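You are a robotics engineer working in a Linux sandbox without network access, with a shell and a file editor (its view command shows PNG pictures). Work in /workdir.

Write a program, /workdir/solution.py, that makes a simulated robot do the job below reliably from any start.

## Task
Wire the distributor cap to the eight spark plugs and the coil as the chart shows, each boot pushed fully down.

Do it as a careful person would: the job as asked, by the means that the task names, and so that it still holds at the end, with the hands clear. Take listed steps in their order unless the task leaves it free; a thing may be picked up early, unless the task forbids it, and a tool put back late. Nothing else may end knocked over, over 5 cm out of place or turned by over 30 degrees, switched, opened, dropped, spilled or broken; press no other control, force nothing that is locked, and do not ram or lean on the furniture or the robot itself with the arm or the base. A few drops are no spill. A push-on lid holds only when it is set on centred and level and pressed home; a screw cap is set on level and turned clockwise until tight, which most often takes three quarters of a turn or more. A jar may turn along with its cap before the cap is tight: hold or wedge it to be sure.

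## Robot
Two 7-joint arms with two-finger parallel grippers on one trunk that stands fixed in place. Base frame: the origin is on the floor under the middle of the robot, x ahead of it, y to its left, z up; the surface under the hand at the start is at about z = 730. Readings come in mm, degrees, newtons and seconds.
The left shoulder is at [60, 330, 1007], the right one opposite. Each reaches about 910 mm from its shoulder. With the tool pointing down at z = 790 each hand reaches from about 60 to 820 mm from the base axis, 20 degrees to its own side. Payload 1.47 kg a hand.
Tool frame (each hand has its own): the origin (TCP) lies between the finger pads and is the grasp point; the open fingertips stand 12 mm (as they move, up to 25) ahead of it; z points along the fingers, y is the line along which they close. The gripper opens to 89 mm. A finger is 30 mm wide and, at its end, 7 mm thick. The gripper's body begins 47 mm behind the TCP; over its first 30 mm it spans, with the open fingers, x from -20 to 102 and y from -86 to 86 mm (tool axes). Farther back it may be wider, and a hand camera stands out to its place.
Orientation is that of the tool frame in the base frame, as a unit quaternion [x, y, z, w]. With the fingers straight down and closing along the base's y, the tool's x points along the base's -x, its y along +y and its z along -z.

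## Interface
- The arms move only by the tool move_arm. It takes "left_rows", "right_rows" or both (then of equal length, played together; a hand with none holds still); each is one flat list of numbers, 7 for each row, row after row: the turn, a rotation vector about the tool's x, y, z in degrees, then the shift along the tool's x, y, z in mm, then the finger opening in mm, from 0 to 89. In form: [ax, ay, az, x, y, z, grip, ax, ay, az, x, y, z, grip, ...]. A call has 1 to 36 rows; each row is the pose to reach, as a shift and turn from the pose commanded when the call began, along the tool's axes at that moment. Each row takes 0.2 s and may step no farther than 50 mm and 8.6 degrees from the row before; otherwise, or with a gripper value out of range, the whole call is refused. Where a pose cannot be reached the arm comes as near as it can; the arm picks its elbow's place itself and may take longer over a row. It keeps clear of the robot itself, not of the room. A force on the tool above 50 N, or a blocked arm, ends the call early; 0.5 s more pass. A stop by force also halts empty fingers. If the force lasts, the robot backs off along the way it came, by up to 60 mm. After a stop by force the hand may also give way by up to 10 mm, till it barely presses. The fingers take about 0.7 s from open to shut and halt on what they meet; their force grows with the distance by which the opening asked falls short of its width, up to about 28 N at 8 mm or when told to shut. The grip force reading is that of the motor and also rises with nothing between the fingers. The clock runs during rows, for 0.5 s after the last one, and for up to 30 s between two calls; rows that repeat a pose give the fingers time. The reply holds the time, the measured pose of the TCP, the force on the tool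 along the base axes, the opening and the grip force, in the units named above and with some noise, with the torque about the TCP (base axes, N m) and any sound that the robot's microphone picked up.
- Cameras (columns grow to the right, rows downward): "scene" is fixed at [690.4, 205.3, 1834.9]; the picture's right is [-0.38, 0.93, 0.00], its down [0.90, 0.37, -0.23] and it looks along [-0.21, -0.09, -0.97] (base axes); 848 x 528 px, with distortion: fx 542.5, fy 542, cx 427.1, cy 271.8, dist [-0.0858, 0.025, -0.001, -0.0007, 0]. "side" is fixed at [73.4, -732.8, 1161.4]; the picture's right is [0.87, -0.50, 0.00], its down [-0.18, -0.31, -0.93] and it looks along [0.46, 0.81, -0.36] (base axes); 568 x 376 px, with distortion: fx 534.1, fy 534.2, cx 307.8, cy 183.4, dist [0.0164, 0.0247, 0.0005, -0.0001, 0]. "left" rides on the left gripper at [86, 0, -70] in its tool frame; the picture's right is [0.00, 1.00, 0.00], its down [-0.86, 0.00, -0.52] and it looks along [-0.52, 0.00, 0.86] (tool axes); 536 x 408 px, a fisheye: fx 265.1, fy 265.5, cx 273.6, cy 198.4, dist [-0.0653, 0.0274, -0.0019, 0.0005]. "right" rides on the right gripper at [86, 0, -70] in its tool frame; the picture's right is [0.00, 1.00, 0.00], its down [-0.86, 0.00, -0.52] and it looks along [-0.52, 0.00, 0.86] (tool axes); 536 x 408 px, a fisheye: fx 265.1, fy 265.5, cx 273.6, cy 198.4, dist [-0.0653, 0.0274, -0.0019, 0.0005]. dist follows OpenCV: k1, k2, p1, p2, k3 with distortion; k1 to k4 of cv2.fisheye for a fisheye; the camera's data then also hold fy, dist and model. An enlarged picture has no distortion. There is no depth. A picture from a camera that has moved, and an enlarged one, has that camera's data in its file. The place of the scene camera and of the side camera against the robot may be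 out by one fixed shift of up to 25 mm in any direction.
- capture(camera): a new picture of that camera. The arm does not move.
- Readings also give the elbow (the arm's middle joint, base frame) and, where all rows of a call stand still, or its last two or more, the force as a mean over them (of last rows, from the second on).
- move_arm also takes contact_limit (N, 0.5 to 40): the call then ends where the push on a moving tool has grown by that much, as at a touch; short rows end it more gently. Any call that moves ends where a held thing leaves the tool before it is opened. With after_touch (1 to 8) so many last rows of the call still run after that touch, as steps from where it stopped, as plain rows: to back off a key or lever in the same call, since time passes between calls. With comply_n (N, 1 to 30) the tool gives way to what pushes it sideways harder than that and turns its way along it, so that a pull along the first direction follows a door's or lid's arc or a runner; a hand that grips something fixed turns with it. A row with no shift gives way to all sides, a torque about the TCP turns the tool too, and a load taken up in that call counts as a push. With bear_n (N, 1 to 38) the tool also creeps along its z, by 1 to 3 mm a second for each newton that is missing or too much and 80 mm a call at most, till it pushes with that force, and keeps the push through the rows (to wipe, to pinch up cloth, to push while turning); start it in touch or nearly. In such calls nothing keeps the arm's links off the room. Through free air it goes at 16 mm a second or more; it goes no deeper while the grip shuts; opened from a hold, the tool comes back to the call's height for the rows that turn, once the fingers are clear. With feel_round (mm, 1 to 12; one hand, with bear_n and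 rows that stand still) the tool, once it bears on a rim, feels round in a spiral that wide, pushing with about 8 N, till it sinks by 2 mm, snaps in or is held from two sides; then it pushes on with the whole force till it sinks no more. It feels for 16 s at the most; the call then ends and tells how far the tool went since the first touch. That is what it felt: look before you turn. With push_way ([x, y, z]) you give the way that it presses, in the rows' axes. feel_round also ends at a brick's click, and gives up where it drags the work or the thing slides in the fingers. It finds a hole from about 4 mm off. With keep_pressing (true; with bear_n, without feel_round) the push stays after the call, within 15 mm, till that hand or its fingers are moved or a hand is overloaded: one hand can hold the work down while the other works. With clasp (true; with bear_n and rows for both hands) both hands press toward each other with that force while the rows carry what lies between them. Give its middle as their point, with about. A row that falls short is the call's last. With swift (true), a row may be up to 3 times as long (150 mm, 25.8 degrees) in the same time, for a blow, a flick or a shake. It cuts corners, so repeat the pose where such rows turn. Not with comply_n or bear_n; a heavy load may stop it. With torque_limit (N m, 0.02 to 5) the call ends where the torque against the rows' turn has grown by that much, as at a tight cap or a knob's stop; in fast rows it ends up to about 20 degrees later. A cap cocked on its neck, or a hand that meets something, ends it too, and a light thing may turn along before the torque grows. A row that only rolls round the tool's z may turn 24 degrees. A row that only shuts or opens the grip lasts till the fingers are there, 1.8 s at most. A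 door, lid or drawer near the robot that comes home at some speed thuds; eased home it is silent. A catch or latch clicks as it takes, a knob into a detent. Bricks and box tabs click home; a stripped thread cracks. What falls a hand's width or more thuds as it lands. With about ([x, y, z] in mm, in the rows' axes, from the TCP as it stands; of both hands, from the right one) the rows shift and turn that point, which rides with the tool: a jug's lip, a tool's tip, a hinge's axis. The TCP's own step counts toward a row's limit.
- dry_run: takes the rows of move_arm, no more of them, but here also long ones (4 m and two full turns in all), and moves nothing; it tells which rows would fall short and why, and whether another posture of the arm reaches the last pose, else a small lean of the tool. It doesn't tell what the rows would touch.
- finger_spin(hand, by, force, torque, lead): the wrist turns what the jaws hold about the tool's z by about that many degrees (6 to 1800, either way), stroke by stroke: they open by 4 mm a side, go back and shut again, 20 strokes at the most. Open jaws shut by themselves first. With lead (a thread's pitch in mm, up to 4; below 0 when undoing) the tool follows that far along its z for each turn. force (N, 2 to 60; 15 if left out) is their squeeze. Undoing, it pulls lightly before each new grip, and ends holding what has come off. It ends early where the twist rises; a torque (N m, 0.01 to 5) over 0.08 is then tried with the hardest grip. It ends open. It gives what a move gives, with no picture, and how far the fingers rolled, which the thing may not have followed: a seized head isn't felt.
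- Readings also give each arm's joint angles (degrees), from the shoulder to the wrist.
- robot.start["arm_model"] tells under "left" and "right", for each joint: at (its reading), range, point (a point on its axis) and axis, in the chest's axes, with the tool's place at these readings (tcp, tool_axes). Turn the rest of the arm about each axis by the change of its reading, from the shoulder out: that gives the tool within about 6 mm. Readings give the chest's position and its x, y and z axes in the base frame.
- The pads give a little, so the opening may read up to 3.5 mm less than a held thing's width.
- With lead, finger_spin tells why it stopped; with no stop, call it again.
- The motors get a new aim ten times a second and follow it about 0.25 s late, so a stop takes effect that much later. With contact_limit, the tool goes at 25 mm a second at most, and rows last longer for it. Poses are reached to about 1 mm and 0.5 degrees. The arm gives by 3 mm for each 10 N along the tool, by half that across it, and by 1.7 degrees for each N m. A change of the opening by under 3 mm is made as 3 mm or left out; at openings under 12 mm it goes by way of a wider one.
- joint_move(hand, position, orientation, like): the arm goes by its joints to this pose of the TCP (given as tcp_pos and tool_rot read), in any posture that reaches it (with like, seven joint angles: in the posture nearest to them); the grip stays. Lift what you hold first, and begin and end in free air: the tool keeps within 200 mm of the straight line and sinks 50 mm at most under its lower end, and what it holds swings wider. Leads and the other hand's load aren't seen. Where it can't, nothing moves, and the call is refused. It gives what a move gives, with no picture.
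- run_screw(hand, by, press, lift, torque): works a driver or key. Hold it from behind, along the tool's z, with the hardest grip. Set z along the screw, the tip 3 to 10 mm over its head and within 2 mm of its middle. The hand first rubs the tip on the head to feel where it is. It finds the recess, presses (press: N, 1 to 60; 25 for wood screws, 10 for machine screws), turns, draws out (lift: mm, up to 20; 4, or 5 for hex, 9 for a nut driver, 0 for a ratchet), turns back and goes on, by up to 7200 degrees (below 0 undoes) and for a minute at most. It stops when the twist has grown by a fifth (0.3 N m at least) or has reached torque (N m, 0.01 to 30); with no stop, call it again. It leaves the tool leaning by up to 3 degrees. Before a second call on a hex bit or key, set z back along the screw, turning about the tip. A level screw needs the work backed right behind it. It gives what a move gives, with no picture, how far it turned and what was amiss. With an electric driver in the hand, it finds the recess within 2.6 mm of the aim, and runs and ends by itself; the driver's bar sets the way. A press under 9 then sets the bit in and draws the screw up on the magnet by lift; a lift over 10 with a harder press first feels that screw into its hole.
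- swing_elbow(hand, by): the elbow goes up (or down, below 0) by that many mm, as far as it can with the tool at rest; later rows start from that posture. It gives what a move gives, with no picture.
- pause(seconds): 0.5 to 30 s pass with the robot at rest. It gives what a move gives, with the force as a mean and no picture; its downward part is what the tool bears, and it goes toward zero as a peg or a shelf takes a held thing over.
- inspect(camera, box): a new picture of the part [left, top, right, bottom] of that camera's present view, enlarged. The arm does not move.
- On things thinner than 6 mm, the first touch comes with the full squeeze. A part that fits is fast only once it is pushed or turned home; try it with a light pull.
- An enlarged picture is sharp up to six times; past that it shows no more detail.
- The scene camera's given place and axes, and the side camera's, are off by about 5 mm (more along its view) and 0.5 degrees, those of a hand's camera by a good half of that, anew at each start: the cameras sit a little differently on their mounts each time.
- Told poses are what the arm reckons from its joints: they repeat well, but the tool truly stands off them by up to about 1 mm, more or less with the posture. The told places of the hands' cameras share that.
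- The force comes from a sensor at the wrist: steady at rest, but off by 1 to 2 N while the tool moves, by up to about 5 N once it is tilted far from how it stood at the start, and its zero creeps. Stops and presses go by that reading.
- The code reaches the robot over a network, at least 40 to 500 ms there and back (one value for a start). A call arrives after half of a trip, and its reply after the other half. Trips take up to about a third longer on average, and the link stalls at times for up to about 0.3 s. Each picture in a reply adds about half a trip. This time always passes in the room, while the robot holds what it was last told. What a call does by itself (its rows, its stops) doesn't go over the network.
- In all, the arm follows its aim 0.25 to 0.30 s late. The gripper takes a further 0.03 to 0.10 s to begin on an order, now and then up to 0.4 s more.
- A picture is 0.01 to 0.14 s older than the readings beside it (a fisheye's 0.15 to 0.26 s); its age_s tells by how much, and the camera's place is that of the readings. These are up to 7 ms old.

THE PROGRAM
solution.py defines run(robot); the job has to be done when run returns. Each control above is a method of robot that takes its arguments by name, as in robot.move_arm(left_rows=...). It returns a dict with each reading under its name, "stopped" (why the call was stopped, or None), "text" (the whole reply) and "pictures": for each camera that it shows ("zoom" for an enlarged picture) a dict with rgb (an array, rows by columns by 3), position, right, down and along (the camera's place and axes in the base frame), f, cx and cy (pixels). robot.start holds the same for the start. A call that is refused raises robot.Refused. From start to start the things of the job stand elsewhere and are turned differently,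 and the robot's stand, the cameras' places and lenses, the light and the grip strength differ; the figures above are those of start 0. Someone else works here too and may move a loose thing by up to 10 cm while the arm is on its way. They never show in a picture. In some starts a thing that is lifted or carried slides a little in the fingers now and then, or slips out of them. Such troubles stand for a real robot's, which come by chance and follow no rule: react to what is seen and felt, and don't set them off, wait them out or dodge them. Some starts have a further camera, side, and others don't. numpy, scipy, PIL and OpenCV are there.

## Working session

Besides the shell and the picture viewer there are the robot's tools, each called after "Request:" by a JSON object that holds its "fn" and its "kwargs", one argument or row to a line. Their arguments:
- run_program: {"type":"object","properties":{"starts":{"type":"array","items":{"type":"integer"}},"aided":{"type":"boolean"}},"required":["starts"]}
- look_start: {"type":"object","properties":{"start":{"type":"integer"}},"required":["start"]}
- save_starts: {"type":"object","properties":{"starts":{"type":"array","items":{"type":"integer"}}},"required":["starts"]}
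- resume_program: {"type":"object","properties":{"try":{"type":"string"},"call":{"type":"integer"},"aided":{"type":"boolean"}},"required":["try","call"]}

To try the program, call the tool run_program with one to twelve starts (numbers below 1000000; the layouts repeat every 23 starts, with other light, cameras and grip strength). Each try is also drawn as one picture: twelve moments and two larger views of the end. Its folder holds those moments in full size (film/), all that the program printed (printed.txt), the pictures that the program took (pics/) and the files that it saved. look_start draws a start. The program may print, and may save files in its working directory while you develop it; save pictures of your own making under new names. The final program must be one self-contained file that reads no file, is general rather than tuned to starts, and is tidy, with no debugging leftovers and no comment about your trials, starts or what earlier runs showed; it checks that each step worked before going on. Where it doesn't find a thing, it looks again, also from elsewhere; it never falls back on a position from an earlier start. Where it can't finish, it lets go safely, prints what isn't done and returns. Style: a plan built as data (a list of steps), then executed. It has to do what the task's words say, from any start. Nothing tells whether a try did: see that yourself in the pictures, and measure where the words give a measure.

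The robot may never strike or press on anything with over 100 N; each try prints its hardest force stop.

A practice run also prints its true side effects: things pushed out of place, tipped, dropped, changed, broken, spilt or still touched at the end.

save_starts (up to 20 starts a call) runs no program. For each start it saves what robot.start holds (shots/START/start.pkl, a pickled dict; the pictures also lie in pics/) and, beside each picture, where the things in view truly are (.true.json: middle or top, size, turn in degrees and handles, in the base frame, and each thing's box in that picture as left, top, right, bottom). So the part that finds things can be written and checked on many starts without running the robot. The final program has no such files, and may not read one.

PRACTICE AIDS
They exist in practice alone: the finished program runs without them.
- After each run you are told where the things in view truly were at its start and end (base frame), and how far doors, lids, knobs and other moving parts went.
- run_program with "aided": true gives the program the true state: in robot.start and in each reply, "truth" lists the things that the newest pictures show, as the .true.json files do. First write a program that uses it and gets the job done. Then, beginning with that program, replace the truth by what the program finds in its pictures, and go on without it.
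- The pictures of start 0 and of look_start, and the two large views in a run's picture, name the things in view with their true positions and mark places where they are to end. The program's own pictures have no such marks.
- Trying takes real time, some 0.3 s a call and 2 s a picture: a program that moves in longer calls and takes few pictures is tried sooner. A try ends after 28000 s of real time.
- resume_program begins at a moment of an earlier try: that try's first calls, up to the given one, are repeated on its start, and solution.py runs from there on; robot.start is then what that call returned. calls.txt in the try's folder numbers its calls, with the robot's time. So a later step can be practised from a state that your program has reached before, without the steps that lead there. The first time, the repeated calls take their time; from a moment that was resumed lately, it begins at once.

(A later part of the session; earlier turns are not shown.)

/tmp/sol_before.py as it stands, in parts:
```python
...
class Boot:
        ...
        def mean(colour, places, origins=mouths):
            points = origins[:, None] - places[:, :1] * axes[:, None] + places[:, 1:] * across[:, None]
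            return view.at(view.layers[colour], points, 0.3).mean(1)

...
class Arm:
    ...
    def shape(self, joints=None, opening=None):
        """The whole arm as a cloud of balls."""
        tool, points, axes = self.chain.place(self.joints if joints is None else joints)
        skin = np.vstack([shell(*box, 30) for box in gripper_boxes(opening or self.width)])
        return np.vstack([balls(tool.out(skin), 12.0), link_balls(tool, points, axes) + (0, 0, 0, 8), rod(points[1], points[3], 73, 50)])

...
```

Request:
{"fn": "run_program", "kwargs": {
  "starts": [100,101,102,103,104,105,106,107,108,109,110,111]
}}

```text
start 100: the program ran to its end; ended at 1279 s after 837 calls; force stops 0; side effects: none; picture: runs/021_start100/film.png
truly, at the start (base frame, mm): red plug lead middle [597.0, 139.0, 735.0]; long grey boot middle [438.0, 150.0, 739.0], turned -93.0 degrees; short black boot middle [747.0, 128.0, 741.0], turned -94.0 degrees; red plug lead middle [540.0, -230.0, 735.0]; long grey boot middle [384.0, -202.0, 739.0], turned -100.0 degrees; short black boot middle [688.0, -256.0, 741.0], turned -100.0 degrees; red plug lead middle [631.0, 187.0, 735.0]; long grey boot middle [474.0, 211.0, 739.0], turned -99.0 degrees; short black boot middle [779.0, 163.0, 741.0], turned -99.0 degrees; red plug lead middle [571.0, -314.0, 735.0]; long grey boot middle [414.0, -293.0, 739.0], turned -98.0 degrees; short black boot middle [720.0, -335.0, 741.0], turned -98.0 degrees; red plug lead middle [625.0, 267.0, 735.0]; long grey boot middle [472.0, 309.0, 739.0], turned -106.0 degrees; short black boot middle [770.0, 227.0, 741.0], turned -105.0 degrees; red plug lead middle [562.0, -369.0, 735.0]
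truly, at the end (base frame, mm): red plug lead middle [595.0, -16.0, 893.0]; long grey boot middle [655.0, 56.0, 819.0], turned 169.0 degrees; short black boot middle [524.0, -84.0, 829.0], turned 175.0 degrees; red plug lead middle [489.0, -95.0, 906.0]; long grey boot middle [479.0, -148.0, 819.0], turned 9.0 degrees; short black boot middle [503.0, -53.0, 829.0], turned 5.0 degrees; red plug lead middle [598.0, -21.0, 895.0]; long grey boot middle [610.0, 64.0, 819.0], turned 166.0 degrees; short black boot middle [562.0, -91.0, 830.0], turned 173.0 degrees; red plug lead middle [578.0, -85.0, 893.0]; long grey boot middle [615.0, -172.0, 819.0], turned -13.0 degrees; short black boot middle [540.0, 5.0, 829.0], turned -15.0 degrees; red plug lead middle [579.0, 21.0, 904.0]; long grey boot middle [565.0, 73.0, 819.0], turned 169.0 degrees; short black boot middle [598.0, -32.0, 829.0], turned 154.0 degrees; red plug lead middle [599.0, -106.0, 898.0]
All nine leads are fitted.

start 101: the program ran to its end; ended at 1405 s after 775 calls; force stops 0; side effects: none; picture: runs/021_start101/film.png
truly, at the start (base frame, mm): red plug lead middle [525.0, 181.0, 735.0]; long grey boot middle [366.0, 182.0, 739.0], turned -91.0 degrees; short black boot middle [675.0, 179.0, 741.0], turned -91.0 degrees; red plug lead middle [483.0, -188.0, 735.0]; long grey boot middle [328.0, -159.0, 739.0], turned -105.0 degrees; short black boot middle [633.0, -197.0, 741.0], turned -90.0 degrees; red plug lead middle [550.0, 255.0, 735.0]; long grey boot middle [392.0, 270.0, 739.0], turned -95.0 degrees; short black boot middle [700.0, 241.0, 741.0], turned -95.0 degrees; red plug lead middle [527.0, -272.0, 735.0]; long grey boot middle [370.0, -251.0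, 739.0], turned -98.0 degrees; short black boot middle [676.0, -292.0, 741.0], turned -98.0 degrees; red plug lead middle [646.0, 290.0, 735.0]; long grey boot middle [488.0, 292.0, 739.0], turned -91.0 degrees; short black boot middle [797.0, 288.0, 741.0], turned -91.0 degrees; red plug lead middle [608.0, -330.0, 735.0]
truly, at the end (base frame, mm): red plug lead middle [539.0, 27.0, 893.0]; long grey boot middle [593.0, 105.0, 819.0], turned 172.0 degrees; short black boot middle [474.0, -45.0, 830.0], turned 178.0 degrees; red plug lead middle [528.0, -42.0, 894.0]; long grey boot middle [571.0, -125.0, 819.0], turned -6.0 degrees; short black boot middle [482.0, 45.0, 829.0], turned -12.0 degrees; red plug lead middle [542.0, 23.0, 894.0]; long grey boot middle [547.0, 110.0, 819.0], turned 173.0 degrees; short black boot middle [511.0, -49.0, 829.0], turned -179.0 degrees; red plug lead middle [510.0, -39.0, 894.0]; long grey boot middle [479.0, -117.0, 819.0], turned -6.0 degrees; short black boot middle [519.0, 41.0, 829.0], turned -11.0 degrees; red plug lead middle [454.0, 65.0, 906.0]; long grey boot middle [456.0, 118.0, 819.0], turned 172.0 degrees; short black boot middle [453.0, 21.0, 829.0], turned 179.0 degrees; red plug lead middle [440.0, -59.0, 906.0]
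All nine leads are fitted.

start 102: the program ran to its end; ended at 1458 s after 824 calls; force stops 0; side effects: none; picture: runs/021_start102/film.png
truly, at the start (base frame, mm): red plug lead middle [548.0, 98.0, 735.0]; long grey boot middle [393.0, 133.0, 739.0], turned -103.0 degrees; short black boot middle [695.0, 65.0, 741.0], turned -103.0 degrees; red plug lead middle [459.0, -299.0, 735.0]; long grey boot middle [304.0, -267.0, 739.0], turned -102.0 degrees; short black boot middle [606.0, -331.0, 741.0], turned -102.0 degrees; red plug lead middle [622.0, 170.0, 735.0]; long grey boot middle [466.0, 141.0, 739.0], turned -81.0 degrees; short black boot middle [770.0, 197.0, 741.0], turned -81.0 degrees; red plug lead middle [420.0, -366.0, 735.0]; long grey boot middle [266.0, -329.0, 739.0], turned -104.0 degrees; short black boot middle [566.0, -401.0, 741.0], turned -104.0 degrees; red plug lead middle [510.0, 169.0, 738.0]; long grey boot middle [353.0, 192.0, 739.0], turned -97.0 degrees; short black boot middle [656.0, 131.0, 741.0], turned -103.0 degrees; red plug lead middle [469.0, -410.0, 735.0]
truly, at the end (base frame, mm): red plug lead middle [481.0, -81.0, 891.0]; long grey boot middle [538.0, -5.0, 819.0], turned 171.0 degrees; short black boot middle [408.0, -146.0, 829.0], turned 155.0 degrees; red plug lead middle [378.0, -160.0, 906.0]; long grey boot middle [363.0, -210.0, 819.0], turned -3.0 degrees; short black boot middle [386.0, -116.0, 829.0], turned -6.0 degrees; red plug lead middle [397.0, -35.0, 906.0]; long grey boot middle [402.0, 18.0, 819.0], turned 168.0 degrees; short black boot middle [392.0, -79.0, 829.0], turned 177.0 degrees; red plug lead middle [487.0, -168.0, 897.0]; long grey boot middle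 [454.0, -226.0, 819.0], turned -13.0 degrees; short black boot middle [476.0, -130.0, 829.0], turned -14.0 degrees; red plug lead middle [484.0, -78.0, 893.0]; long grey boot middle [492.0, 3.0, 819.0], turned -134.0 degrees; short black boot middle [446.0, -153.0, 830.0], turned 122.0 degrees; red plug lead middle [449.0, -145.0, 893.0]
pick: the right arm finds no free way
pick: the right arm finds no free way
All nine leads are fitted.

start 103: the program ran to its end; ended at 1284 s after 787 calls; force stops 0; side effects: none; picture: runs/021_start103/film.png
truly, at the start (base frame, mm): red plug lead middle [503.0, 276.0, 735.0]; long grey boot middle [345.0, 284.0, 739.0], turned -93.0 degrees; short black boot middle [653.0, 267.0, 741.0], turned -93.0 degrees; red plug lead middle [515.0, -136.0, 735.0]; long grey boot middle [356.0, -139.0, 739.0], turned -89.0 degrees; short black boot middle [665.0, -133.0, 741.0], turned -89.0 degrees; red plug lead middle [508.0, 329.0, 735.0]; long grey boot middle [351.0, 348.0, 739.0], turned -97.0 degrees; short black boot middle [657.0, 310.0, 741.0], turned -97.0 degrees; red plug lead middle [582.0, -229.0, 739.0]; long grey boot middle [433.0, -283.0, 752.0], turned 113.0 degrees; short black boot middle [725.0, -183.0, 743.0], turned 106.0 degrees; red plug lead middle [575.0, 405.0, 735.0]; long grey boot middle [416.0, 400.0, 739.0], turned -88.0 degrees; short black boot middle [725.0, 409.0, 741.0], turned -88.0 degrees; red plug lead middle [450.0, -224.0, 735.0]
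truly, at the end (base frame, mm): red plug lead middle [433.0, 146.0, 906.0]; long grey boot middle [431.0, 199.0, 819.0], turned 175.0 degrees; short black boot middle [434.0, 102.0, 829.0], turned -177.0 degrees; red plug lead middle [534.0, 26.0, 899.0]; long grey boot middle [514.0, -36.0, 819.0], turned -4.0 degrees; short black boot middle [523.0, 61.0, 829.0], turned -8.0 degrees; red plug lead middle [516.0, 110.0, 896.0]; long grey boot middle [523.0, 195.0, 819.0], turned 175.0 degrees; short black boot middle [495.0, 35.0, 829.0], turned -177.0 degrees; red plug lead middle [493.0, 45.0, 892.0]; long grey boot middle [468.0, -35.0, 819.0], turned -175.0 degrees; short black boot middle [499.0, 126.0, 829.0], turned 162.0 degrees; red plug lead middle [516.0, 115.0, 893.0]; long grey boot middle [569.0, 193.0, 819.0], turned 176.0 degrees; short black boot middle [458.0, 37.0, 829.0], turned -177.0 degrees; red plug lead middle [510.0, 43.0, 893.0]
All nine leads are fitted.

start 104: the program ran to its end; ended at 1146 s after 802 calls; force stops 0; side effects: none; picture: runs/021_start104/film.png
truly, at the start (base frame, mm): red plug lead middle [532.0, 268.0, 735.0]; long grey boot middle [377.0, 303.0, 739.0], turned -101.0 degrees; short black boot middle [677.0, 230.0, 741.0], turned -106.0 degrees; red plug lead middle [469.0, -138.0, 735.0]; long grey boot middle [310.0, -127.0, 739.0], turned -94.0 degrees; short black boot middle [619.0, -148.0, 741.0], turned -94.0 degrees; red plug lead middle [521.0, 330.0, 735.0]; long grey boot middle [363.0, 341.0, 739.0], turned -94.0 degrees; short black boot middle [671.0, 318.0, 741.0], turned -94.0 degrees; red plug lead middle [456.0, -189.0, 735.0]; long grey boot middle [298.0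, -174.0, 739.0], turned -96.0 degrees; short black boot middle [606.0, -204.0, 741.0], turned -96.0 degrees; red plug lead middle [514.0, 388.0, 735.0]; long grey boot middle [356.0, 402.0, 739.0], turned -95.0 degrees; short black boot middle [664.0, 375.0, 741.0], turned -95.0 degrees; red plug lead middle [566.0, -233.0, 735.0]
truly, at the end (base frame, mm): red plug lead middle [491.0, 94.0, 893.0]; long grey boot middle [550.0, 168.0, 819.0], turned 170.0 degrees; short black boot middle [427.0, 21.0, 829.0], turned 178.0 degrees; red plug lead middle [481.0, 24.0, 894.0]; long grey boot middle [523.0, -61.0, 819.0], turned -11.0 degrees; short black boot middle [439.0, 110.0, 830.0], turned 9.0 degrees; red plug lead middle [411.0, 132.0, 906.0]; long grey boot middle [413.0, 185.0, 819.0], turned 171.0 degrees; short black boot middle [409.0, 87.0, 829.0], turned 179.0 degrees; red plug lead middle [463.0, 27.0, 894.0]; long grey boot middle [432.0, -51.0, 819.0], turned -8.0 degrees; short black boot middle [475.0, 106.0, 829.0], turned -13.0 degrees; red plug lead middle [479.0, 117.0, 896.0]; long grey boot middle [459.0, 180.0, 819.0], turned 173.0 degrees; short black boot middle [499.0, 77.0, 829.0], turned 159.0 degrees; red plug lead middle [396.0, 5.0, 906.0]
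All nine leads are fitted.

start 105: the program ran to its end; ended at 1202 s after 831 calls; force stops 0; side effects: none; picture: runs/021_start105/film.png
truly, at the start (base frame, mm): red plug lead middle [610.0, 273.0, 735.0]; long grey boot middle [456.0, 313.0, 739.0], turned -102.0 degrees; short black boot middle [748.0, 216.0, 741.0], turned -117.0 degrees; red plug lead middle [500.0, -109.0, 735.0]; long grey boot middle [349.0, -59.0, 739.0], turned -108.0 degrees; short black boot middle [643.0, -156.0, 741.0], turned -108.0 degrees; red plug lead middle [694.0, 302.0, 735.0]; long grey boot middle [547.0, 363.0, 739.0], turned -113.0 degrees; short black boot middle [832.0, 244.0, 741.0], turned -113.0 degrees; red plug lead middle [488.0, -172.0, 735.0]; long grey boot middle [334.0, -134.0, 739.0], turned -104.0 degrees; short black boot middle [634.0, -208.0, 741.0], turned -104.0 degrees; red plug lead middle [642.0, 373.0, 735.0]; long grey boot middle [488.0, 414.0, 739.0], turned -105.0 degrees; short black boot middle [787.0, 334.0, 741.0], turned -105.0 degrees; red plug lead middle [487.0, -226.0, 735.0]
truly, at the end (base frame, mm): red plug lead middle [579.0, 111.0, 893.0]; long grey boot middle [648.0, 178.0, 819.0], turned 164.0 degrees; short black boot middle [508.0, 46.0, 829.0], turned 172.0 degrees; red plug lead middle [476.0, 37.0, 906.0]; long grey boot middle [459.0, -14.0, 819.0], turned -5.0 degrees; short black boot middle [488.0, 78.0, 829.0], turned 1.0 degrees; red plug lead middle [506.0, 158.0, 906.0]; long grey boot middle [514.0, 211.0, 819.0], turned 166.0 degrees; short black boot middle [498.0, 114.0, 830.0], turned 171.0 degrees; red plug lead middle [543.0, 47.0, 895.0]; long grey boot middle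 [503.0, -26.0, 819.0], turned -17.0 degrees; short black boot middle [566.0, 125.0, 829.0], turned -19.0 degrees; red plug lead middle [581.0, 104.0, 895.0]; long grey boot middle [603.0, 189.0, 819.0], turned 163.0 degrees; short black boot middle [544.0, 37.0, 829.0], turned 174.0 degrees; red plug lead middle [586.0, 18.0, 897.0]
fit_inner: the tip of tower 3 is not felt in the boot
All nine leads are fitted.

start 106: the program ran to its end; ended at 1303 s after 755 calls; force stops 0; side effects: none; picture: runs/021_start106/film.png
truly, at the start (base frame, mm): red plug lead middle [490.0, 170.0, 735.0]; long grey boot middle [332.0, 160.0, 739.0], turned -86.0 degrees; short black boot middle [640.0, 180.0, 741.0], turned -86.0 degrees; red plug lead middle [516.0, -207.0, 735.0]; long grey boot middle [357.0, -206.0, 739.0], turned -90.0 degrees; short black boot middle [666.0, -208.0, 741.0], turned -90.0 degrees; red plug lead middle [478.0, 253.0, 735.0]; long grey boot middle [319.0, 256.0, 739.0], turned -91.0 degrees; short black boot middle [628.0, 250.0, 741.0], turned -91.0 degrees; red plug lead middle [487.0, -269.0, 735.0]; long grey boot middle [329.0, -274.0, 739.0], turned -88.0 degrees; short black boot middle [638.0, -264.0, 741.0], turned -88.0 degrees; red plug lead middle [462.0, 294.0, 735.0]; long grey boot middle [303.0, 292.0, 739.0], turned -90.0 degrees; short black boot middle [612.0, 295.0, 741.0], turned -90.0 degrees; red plug lead middle [581.0, -376.0, 735.0]
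truly, at the end (base frame, mm): red plug lead middle [409.0, 43.0, 906.0]; long grey boot middle [402.0, 96.0, 819.0], turned -178.0 degrees; short black boot middle [414.0, -1.0, 829.0], turned -171.0 degrees; red plug lead middle [419.0, -82.0, 906.0]; long grey boot middle [415.0, -136.0, 819.0], turned 2.0 degrees; short black boot middle [416.0, -38.0, 829.0], turned 17.0 degrees; red plug lead middle [495.0, 19.0, 893.0]; long grey boot middle [540.0, 103.0, 819.0], turned -179.0 degrees; short black boot middle [444.0, -64.0, 829.0], turned -172.0 degrees; red plug lead middle [478.0, -53.0, 895.0]; long grey boot middle [461.0, -134.0, 819.0], turned 1.0 degrees; short black boot middle [477.0, 29.0, 829.0], turned -2.0 degrees; red plug lead middle [498.0, 15.0, 895.0]; long grey boot middle [494.0, 101.0, 819.0], turned 180.0 degrees; short black boot middle [482.0, -62.0, 829.0], turned -171.0 degrees; red plug lead middle [497.0, -52.0, 894.0]
All nine leads are fitted.

start 107: the program ran to its end; ended at 1230 s after 753 calls; force stops 0; side effects: none; picture: runs/021_start107/film.png
truly, at the start (base frame, mm): red plug lead middle [630.0, 216.0, 736.0]; long grey boot middle [474.0, 196.0, 740.0], turned -76.0 degrees; short black boot middle [778.0, 201.0, 741.0], turned -103.0 degrees; red plug lead middle [504.0, -192.0, 735.0]; long grey boot middle [346.0, -179.0, 739.0], turned -95.0 degrees; short black boot middle [654.0, -205.0, 741.0], turned -95.0 degrees; red plug lead middle [513.0, 207.0, 735.0]; long grey boot middle [361.0, 252.0, 739.0], turned -105.0 degrees; short black boot middle [659.0, 169.0, 741.0], turned -101.0 degrees; red plug lead middle [560.0, -297.0, 735.0]; long grey boot middle [404.0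, -271.0, 739.0], turned -99.0 degrees; short black boot middle [709.0, -322.0, 741.0], turned -100.0 degrees; red plug lead middle [668.0, 331.0, 735.0]; long grey boot middle [510.0, 319.0, 739.0], turned -86.0 degrees; short black boot middle [818.0, 343.0, 741.0], turned -86.0 degrees; red plug lead middle [541.0, -399.0, 735.0]
truly, at the end (base frame, mm): red plug lead middle [445.0, 62.0, 906.0]; long grey boot middle [446.0, 115.0, 819.0], turned 173.0 degrees; short black boot middle [446.0, 18.0, 829.0], turned -179.0 degrees; red plug lead middle [524.0, -42.0, 894.0]; long grey boot middle [568.0, -125.0, 819.0], turned -6.0 degrees; short black boot middle [475.0, 42.0, 829.0], turned -9.0 degrees; red plug lead middle [535.0, 24.0, 892.0]; long grey boot middle [584.0, 106.0, 819.0], turned 175.0 degrees; short black boot middle [469.0, -48.0, 830.0], turned -179.0 degrees; red plug lead middle [436.0, -63.0, 906.0]; long grey boot middle [431.0, -116.0, 819.0], turned 14.0 degrees; short black boot middle [444.0, -20.0, 829.0], turned 10.0 degrees; red plug lead middle [535.0, 29.0, 893.0]; long grey boot middle [538.0, 109.0, 819.0], turned 173.0 degrees; short black boot middle [506.0, -50.0, 829.0], turned -178.0 degrees; red plug lead middle [507.0, -41.0, 894.0]
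All nine leads are fitted.

start 108: the program ran to its end; ended at 1290 s after 767 calls; force stops 0; side effects: none; picture: runs/021_start108/film.png
truly, at the start (base frame, mm): red plug lead middle [590.0, 198.0, 735.0]; long grey boot middle [433.0, 214.0, 739.0], turned -96.0 degrees; short black boot middle [740.0, 182.0, 741.0], turned -96.0 degrees; red plug lead middle [520.0, -196.0, 735.0]; long grey boot middle [362.0, -197.0, 739.0], turned -90.0 degrees; short black boot middle [671.0, -194.0, 741.0], turned -90.0 degrees; red plug lead middle [672.0, 326.0, 738.0]; long grey boot middle [525.0, 267.0, 740.0], turned 113.0 degrees; short black boot middle [815.0, 373.0, 743.0], turned 102.0 degrees; red plug lead middle [532.0, -267.0, 735.0]; long grey boot middle [374.0, -247.0, 739.0], turned -97.0 degrees; short black boot middle [681.0, -286.0, 741.0], turned -97.0 degrees; red plug lead middle [652.0, 288.0, 735.0]; long grey boot middle [501.0, 337.0, 739.0], turned -106.0 degrees; short black boot middle [796.0, 243.0, 741.0], turned -104.0 degrees; red plug lead middle [476.0, -307.0, 735.0]
truly, at the end (base frame, mm): red plug lead middle [473.0, 81.0, 906.0]; long grey boot middle [476.0, 133.0, 819.0], turned 177.0 degrees; short black boot middle [468.0, 35.0, 829.0], turned 169.0 degrees; red plug lead middle [540.0, -31.0, 893.0]; long grey boot middle [577.0, -117.0, 819.0], turned -11.0 degrees; short black boot middle [498.0, 58.0, 829.0], turned -14.0 degrees; red plug lead middle [555.0, 35.0, 892.0]; long grey boot middle [567.0, 119.0, 819.0], turned -40.0 degrees; short black boot middle [522.0, -37.0, 829.0], turned 34.0 degrees; red plug lead middle [525.0, -28.0, 893.0]; long grey boot middle [487.0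, -104.0, 819.0], turned -7.0 degrees; short black boot middle [535.0, 52.0, 829.0], turned -15.0 degrees; red plug lead middle [556.0, 35.0, 891.0]; long grey boot middle [612.0, 112.0, 819.0], turned 168.0 degrees; short black boot middle [485.0, -32.0, 829.0], turned 176.0 degrees; red plug lead middle [562.0, -52.0, 897.0]
All nine leads are fitted.

start 109: the program ran to its end; ended at 1153 s after 788 calls; force stops 0; side effects: none; picture: runs/021_start109/film.png
truly, at the start (base frame, mm): red plug lead middle [605.0, 298.0, 735.0]; long grey boot middle [449.0, 328.0, 739.0], turned -101.0 degrees; short black boot middle [753.0, 271.0, 741.0], turned -101.0 degrees; red plug lead middle [526.0, -102.0, 735.0]; long grey boot middle [374.0, -55.0, 739.0], turned -107.0 degrees; short black boot middle [669.0, -147.0, 741.0], turned -107.0 degrees; red plug lead middle [667.0, 365.0, 735.0]; long grey boot middle [515.0, 411.0, 739.0], turned -107.0 degrees; short black boot middle [811.0, 321.0, 741.0], turned -107.0 degrees; red plug lead middle [521.0, -159.0, 735.0]; long grey boot middle [368.0, -115.0, 739.0], turned -106.0 degrees; short black boot middle [665.0, -201.0, 741.0], turned -106.0 degrees; red plug lead middle [630.0, 422.0, 735.0]; long grey boot middle [479.0, 473.0, 739.0], turned -109.0 degrees; short black boot middle [772.0, 373.0, 741.0], turned -109.0 degrees; red plug lead middle [534.0, -223.0, 735.0]
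truly, at the end (base frame, mm): red plug lead middle [571.0, 138.0, 893.0]; long grey boot middle [639.0, 204.0, 819.0], turned 163.0 degrees; short black boot middle [497.0, 75.0, 829.0], turned 170.0 degrees; red plug lead middle [466.0, 65.0, 906.0]; long grey boot middle [447.0, 15.0, 819.0], turned -7.0 degrees; short black boot middle [478.0, 107.0, 829.0], turned 0.0 degrees; red plug lead middle [573.0, 132.0, 895.0]; long grey boot middle [595.0, 216.0, 819.0], turned 165.0 degrees; short black boot middle [533.0, 65.0, 829.0], turned 170.0 degrees; red plug lead middle [534.0, 75.0, 894.0]; long grey boot middle [491.0, 3.0, 819.0], turned -16.0 degrees; short black boot middle [556.0, 153.0, 829.0], turned -22.0 degrees; red plug lead middle [558.0, 176.0, 904.0]; long grey boot middle [550.0, 228.0, 819.0], turned 166.0 degrees; short black boot middle [575.0, 120.0, 829.0], turned 151.0 degrees; red plug lead middle [572.0, 47.0, 898.0]
All nine leads are fitted.

start 110: the program ran to its end; ended at 1514 s after 780 calls; force stops 0; side effects: none; picture: runs/021_start110/film.png
truly, at the start (base frame, mm): red plug lead middle [622.0, 255.0, 735.0]; long grey boot middle [469.0, 298.0, 739.0], turned -106.0 degrees; short black boot middle [766.0, 214.0, 741.0], turned -106.0 degrees; red plug lead middle [536.0, -125.0, 735.0]; long grey boot middle [379.0, -100.0, 739.0], turned -99.0 degrees; short black boot middle [684.0, -150.0, 741.0], turned -99.0 degrees; red plug lead middle [555.0, 343.0, 735.0]; long grey boot middle [397.0, 360.0, 739.0], turned -96.0 degrees; short black boot middle [705.0, 327.0, 741.0], turned -96.0 degrees; red plug lead middle [513.0, -203.0, 735.0]; long grey boot middle [357.0, -177.0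, 739.0], turned -100.0 degrees; short black boot middle [661.0, -228.0, 741.0], turned -100.0 degrees; red plug lead middle [592.0, 392.0, 735.0]; long grey boot middle [434.0, 409.0, 739.0], turned -96.0 degrees; short black boot middle [741.0, 375.0, 741.0], turned -96.0 degrees; red plug lead middle [529.0, -260.0, 735.0]
truly, at the end (base frame, mm): red plug lead middle [472.0, 135.0, 906.0]; long grey boot middle [474.0, 189.0, 819.0], turned 173.0 degrees; short black boot middle [471.0, 92.0, 829.0], turned 179.0 degrees; red plug lead middle [465.0, 11.0, 906.0]; long grey boot middle [451.0, -42.0, 819.0], turned -5.0 degrees; short black boot middle [468.0, 55.0, 830.0], turned 8.0 degrees; red plug lead middle [535.0, 134.0, 904.0]; long grey boot middle [520.0, 185.0, 819.0], turned 171.0 degrees; short black boot middle [561.0, 83.0, 829.0], turned 160.0 degrees; red plug lead middle [528.0, 32.0, 894.0]; long grey boot middle [497.0, -46.0, 819.0], turned -7.0 degrees; short black boot middle [537.0, 112.0, 829.0], turned -13.0 degrees; red plug lead middle [558.0, 94.0, 895.0]; long grey boot middle [566.0, 180.0, 819.0], turned 172.0 degrees; short black boot middle [529.0, 22.0, 830.0], turned 180.0 degrees; red plug lead middle [568.0, 10.0, 898.0]
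All nine leads are fitted.

start 111: the program ran to its end; ended at 1147 s after 767 calls; force stops 0; side effects: none; picture: runs/021_start111/film.png
truly, at the start (base frame, mm): red plug lead middle [509.0, 249.0, 735.0]; long grey boot middle [356.0, 209.0, 739.0], turned -75.0 degrees; short black boot middle [655.0, 287.0, 741.0], turned -75.0 degrees; red plug lead middle [641.0, -140.0, 735.0]; long grey boot middle [483.0, -159.0, 739.0], turned -83.0 degrees; short black boot middle [790.0, -121.0, 741.0], turned -83.0 degrees; red plug lead middle [470.0, 303.0, 735.0]; long grey boot middle [320.0, 250.0, 739.0], turned -71.0 degrees; short black boot middle [612.0, 352.0, 741.0], turned -71.0 degrees; red plug lead middle [598.0, -192.0, 735.0]; long grey boot middle [445.0, -235.0, 739.0], turned -74.0 degrees; short black boot middle [742.0, -151.0, 741.0], turned -74.0 degrees; red plug lead middle [548.0, 386.0, 735.0]; long grey boot middle [400.0, 330.0, 739.0], turned -63.0 degrees; short black boot middle [695.0, 415.0, 741.0], turned -83.0 degrees; red plug lead middle [742.0, -261.0, 735.0]
truly, at the end (base frame, mm): red plug lead middle [553.0, 86.0, 893.0]; long grey boot middle [581.0, 177.0, 819.0], turned -165.0 degrees; short black boot middle [521.0, -5.0, 829.0], turned -160.0 degrees; red plug lead middle [501.0, -30.0, 906.0]; long grey boot middle [507.0, -82.0, 819.0], turned 6.0 degrees; short black boot middle [489.0, 14.0, 829.0], turned 38.0 degrees; red plug lead middle [558.0, 82.0, 895.0]; long grey boot middle [537.0, 166.0, 819.0], turned -166.0 degrees; short black boot middle [557.0, 4.0, 829.0], turned -159.0 degrees; red plug lead middle [551.0, 12.0, 895.0]; long grey boot middle [551.0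, -70.0, 819.0], turned 13.0 degrees; short black boot middle [534.0, 92.0, 829.0], turned 9.0 degrees; red plug lead middle [464.0, 92.0, 906.0]; long grey boot middle [448.0, 142.0, 819.0], turned -167.0 degrees; short black boot middle [479.0, 50.0, 829.0], turned -160.0 degrees; red plug lead middle [570.0, 18.0, 893.0]
All nine leads are fitted.
```

View /workdir/runs/021_start100/film.png

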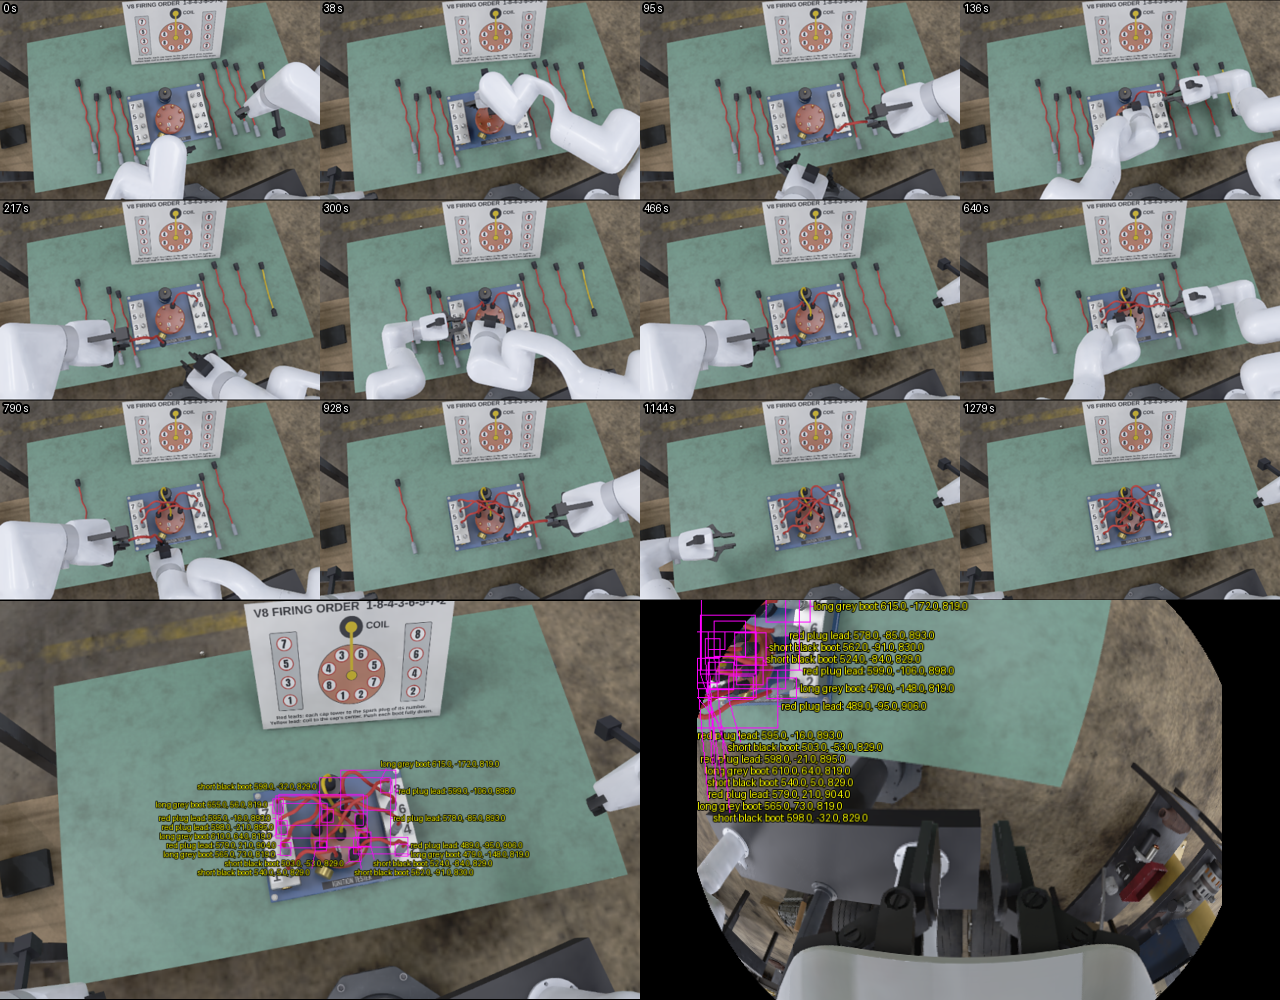

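```bash
cd /workdir; ls runs/021_start100 runs/021_start100/film; ls runs/021_start100/pics | wc -l; ls runs/021_start100/pics | tail -12; for s in 100 102 105; do echo == $s; cat runs/021_start$s/printed.txt; done; cat dev/mont.py | head -30
```

```text
runs/021_start100:
calls.txt
film
film.png
pics
printed.txt
solution.py

runs/021_start100/film:
00_0s.png
01_38s.png
02_95s.png
03_136s.png
04_217s.png
05_300s.png
06_466s.png
07_640s.png
08_790s.png
09_928s.png
10_1144s.png
11_1279s.png
302
833_zoom.json
833_zoom.png
834_zoom.json
834_zoom.png
838_zoom.json
838_zoom.png
842_zoom.json
842_zoom.png
864_zoom.json
864_zoom.png
883_zoom.json
883_zoom.png
== 100
All nine leads are fitted.
== 102
pick: the right arm finds no free way
pick: the right arm finds no free way
All nine leads are fitted.
== 105
fit_inner: the tip of tower 3 is not felt in the boot
All nine leads are fitted.
import sys,cv2,numpy as np,glob,os
# usage: mont.py dir cols size names...
d=sys.argv[1]; cols=int(sys.argv[2]); w,h=map(int,sys.argv[3].split('x')); ims=[]
if not os.path.isdir(d): d=sorted(glob.glob(f'/workdir/runs/{d}*'))[-1]
for n in sys.argv[4:]:
  for f in sorted(glob.glob(f'{d}/{n}.png')+glob.glob(f'{d}/{n}.jpg')):
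    i=cv2.imread(f); k=min(w/i.shape[1],h/i.shape[0]); i=cv2.resize(i,None,fx=k,fy=k,interpolation=cv2.INTER_AREA if k<1 else cv2.INTER_CUBIC)
    o=np.zeros((h,w,3),np.uint8); o[:i.shape[0],:i.shape[1]]=i[:h,:w]; cv2.putText(o,os.path.basename(f)[:-4],(4,14),0,0.5,(0,255,255),1); ims.append(o)
while len(ims)%cols: ims.append(ims[0]*0)
cv2.imwrite('/workdir/v/a.png',np.vstack([np.hstack(ims[i:i+cols]) for i in range(0,len(ims),cols)]))
```

```bash
cd /workdir && cat > dev/finals.py <<'E'
import sys,cv2,numpy as np,glob
run=sys.argv[1]; ims=[]
for d in sorted(glob.glob(f'/workdir/runs/{run}_start*')):
    f=sorted(glob.glob(d+'/film/*.png'))[-1]; i=cv2.imread(f)
    hsv=cv2.cvtColor(i,cv2.COLOR_BGR2HSV)
    m=((hsv[...,0]<6)|(hsv[...,0]>172))&(hsv[...,1]>130)&(hsv[...,2]>80)
    b=cv2.GaussianBlur(m.astype(np.float32),(0,0),i.shape[1]/25)
    y,x=np.unravel_index(b.argmax(),b.shape)
    w=int(i.shape[1]*0.17); h=int(w*0.8)
    p=cv2.copyMakeBorder(i,h,h,w,w,cv2.BORDER_CONSTANT)[y:y+2*h,x:x+2*w]
    p=cv2.resize(p,(600,480),interpolation=cv2.INTER_CUBIC)
    cv2.putText(p,d.split('_')[-1],(4,18),0,0.6,(0,255,255),2); ims.append(p)
print(i.shape)
for k in range(0,len(ims),6):
    s=ims[k:k+6]
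    while len(s)<6: s.append(s[0]*0)
    cv2.imwrite(f'/workdir/v/f{k//6}.png',np.vstack([np.hstack(s[:3]),np.hstack(s[3:])]))
E
python dev/finals.py 021
```

```text
(400, 640, 3)
```

View /workdir/v/f0.png

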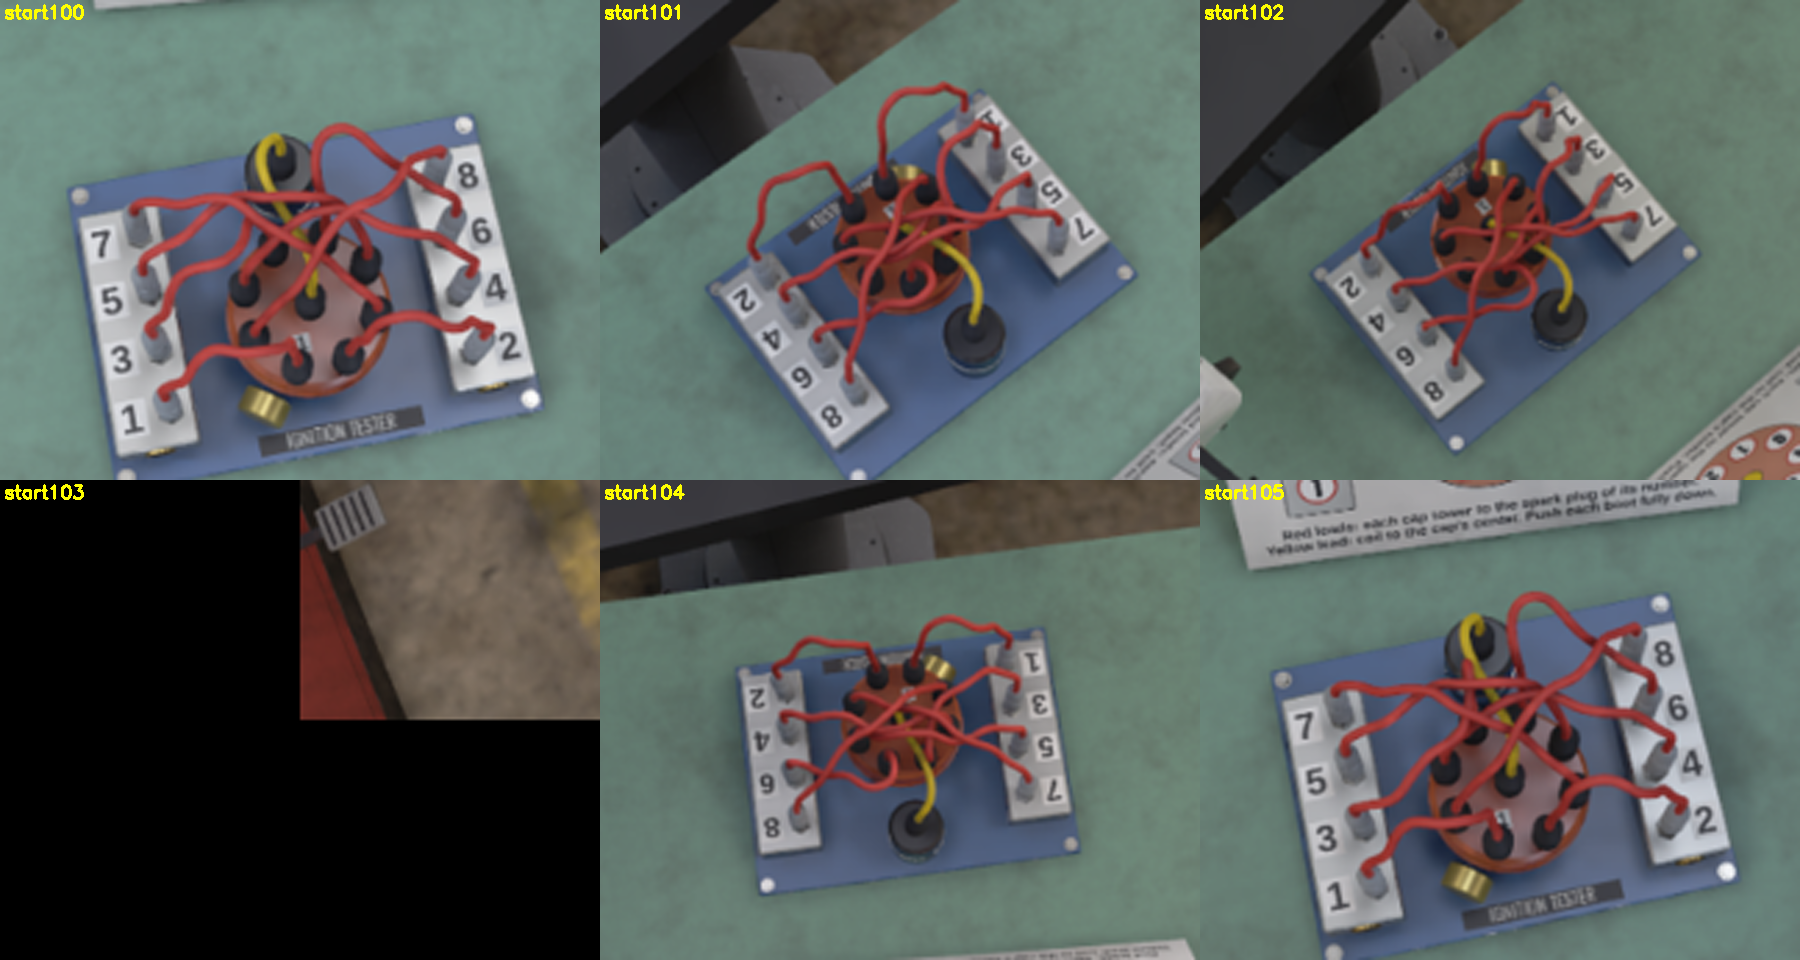

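View /workdir/v/f1.png

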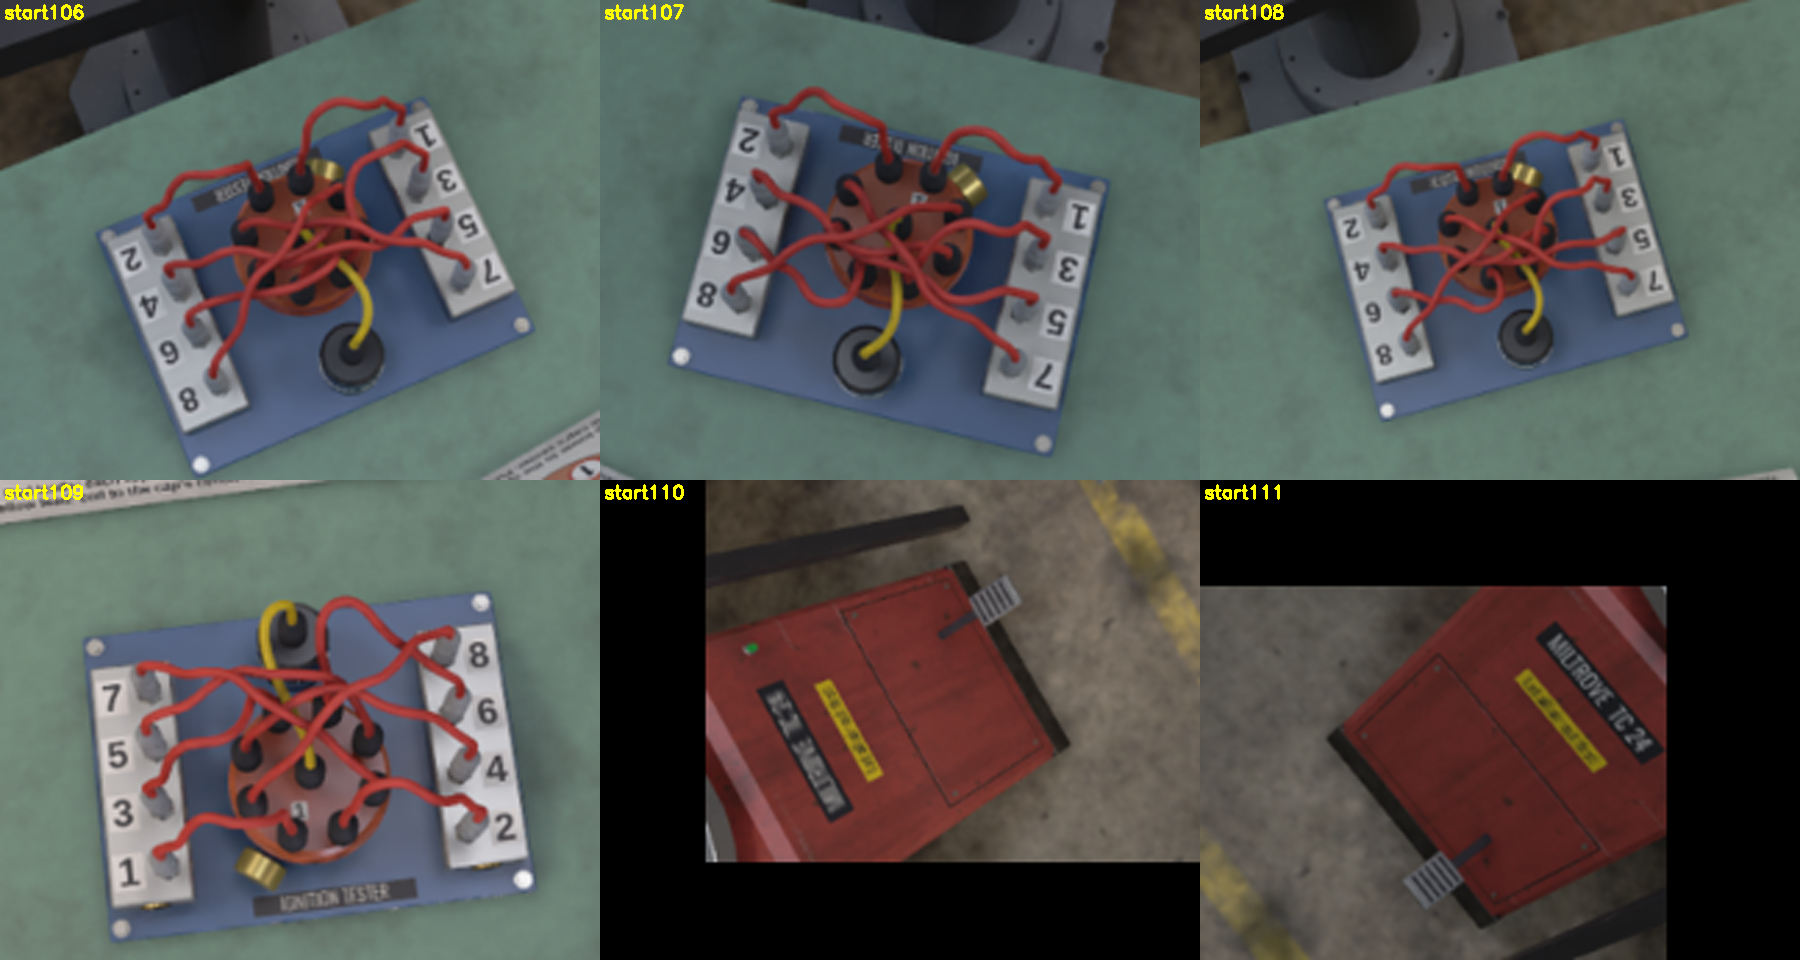

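```bash
cd /workdir && sed -i 's/    m=((hsv.*/    m=(hsv[...,0]>103)\&(hsv[...,0]<120)\&(hsv[...,1]>70)\&(hsv[...,2]>70)/; s#i.shape\[1\]/25#i.shape[1]/12#' dev/finals.py && python dev/finals.py 021 && python - <<'E'
import cv2,numpy as np
a=cv2.imread('/workdir/v/f0.png');b=cv2.imread('/workdir/v/f1.png')
cv2.imwrite('/workdir/v/a.png',np.hstack([a[480:,:600],b[480:,600:]]))
E
cat > dev/wirecheck.py <<'E'
import numpy as np,itertools
ORDER=[1,8,4,3,6,5,7,2]
tow={n:49*np.array([np.cos(np.radians(157.5-45*i)),np.sin(np.radians(157.5-45*i))]) for i,n in enumerate(ORDER)}
plug={n:np.array([[-50,-5,40,85][(n-1)//2],115 if n%2 else -115.]) for n in range(1,9)}
def check(name,rows):
    rows=np.array(rows,float).reshape(-1,4); G=rows[:,:2];B=rows[:,2:]; best=[]
    for p in itertools.permutations(range(1,9),len(G)):
        M=np.array([plug[n] for n in p]+[tow[n] for n in p]); P=np.vstack([G,B])
        m=M-M.mean(0);q=P-P.mean(0); a=np.arctan2((m[:,0]*q[:,1]-m[:,1]*q[:,0]).sum(),(m*q).sum())
        R=np.array([[np.cos(a),-np.sin(a)],[np.sin(a),np.cos(a)]])
        best.append((np.linalg.norm(m@R.T-q,axis=1).max(),p,np.degrees(a)))
    best.sort(); print(name,'leads',best[0][1],'max err %.1f'%best[0][0],'yaw %.0f'%best[0][2],'next %.0f'%best[1][0])
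E
python - <<'E'
import sys; sys.path.insert(0,'/workdir/dev')
from wirecheck import check
check(100,[655,56,524,-84,479,-148,503,-53,610,64,562,-91,615,-172,540,5,565,73,598,-32])
check(101,[593,105,474,-45,571,-125,482,45,547,110,511,-49,479,-117,519,41,456,118,453,21])
check(102,[538,-5,408,-146,363,-210,386,-116,402,18,392,-79,454,-226,476,-130,492,3,446,-153])
check(103,[431,199,434,102,514,-36,523,61,523,195,495,35,468,-35,499,126,569,193,458,37])
check(104,[550,168,427,21,523,-61,439,110,413,185,409,87,432,-51,475,106,459,180,499,77])
check(105,[648,178,508,46,459,-14,488,78,514,211,498,114,503,-26,566,125,603,189,544,37])
check(106,[402,96,414,-1,415,-136,416,-38,540,103,444,-64,461,-134,477,29,494,101,482,-62])
check(107,[446,115,446,18,568,-125,475,42,584,106,469,-48,431,-116,444,-20,538,109,506,-50])
check(108,[476,133,468,35,577,-117,498,58,567,119,522,-37,487,-104,535,52,612,112,485,-32])
check(109,[639,204,497,75,447,15,478,107,595,216,533,65,491,3,556,153,550,228,575,120])
check(110,[474,189,471,92,451,-42,468,55,520,185,561,83,497,-46,537,112,566,180,529,22])
check(111,[581,177,521,-5,507,-82,489,14,537,166,557,4,551,-70,534,92,448,142,479,50])
E
```

```text
(400, 640, 3)
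100 leads (7, 2, 5, 8, 3) max err 2.3 yaw -10 next 46
101 leads (7, 8, 5, 4, 1) max err 1.9 yaw -5 next 46
102 leads (7, 2, 1, 6, 5) max err 2.3 yaw -10 next 46
103 leads (1, 6, 5, 4, 7) max err 2.1 yaw -2 next 46
104 leads (7, 8, 1, 4, 3) max err 2.3 yaw -7 next 38
105 leads (7, 2, 1, 4, 5) max err 2.1 yaw -14 next 46
106 leads (1, 2, 7, 4, 5) max err 2.3 yaw 3 next 46
107 leads (1, 8, 7, 2, 5) max err 2.0 yaw -4 next 46
108 leads (1, 8, 5, 4, 7) max err 2.1 yaw -9 next 46
109 leads (7, 2, 5, 4, 3) max err 1.8 yaw -15 next 46
110 leads (1, 2, 3, 4, 5) max err 2.2 yaw -6 next 35
111 leads (7, 2, 5, 4, 1) max err 1.7 yaw 15 next 46
```

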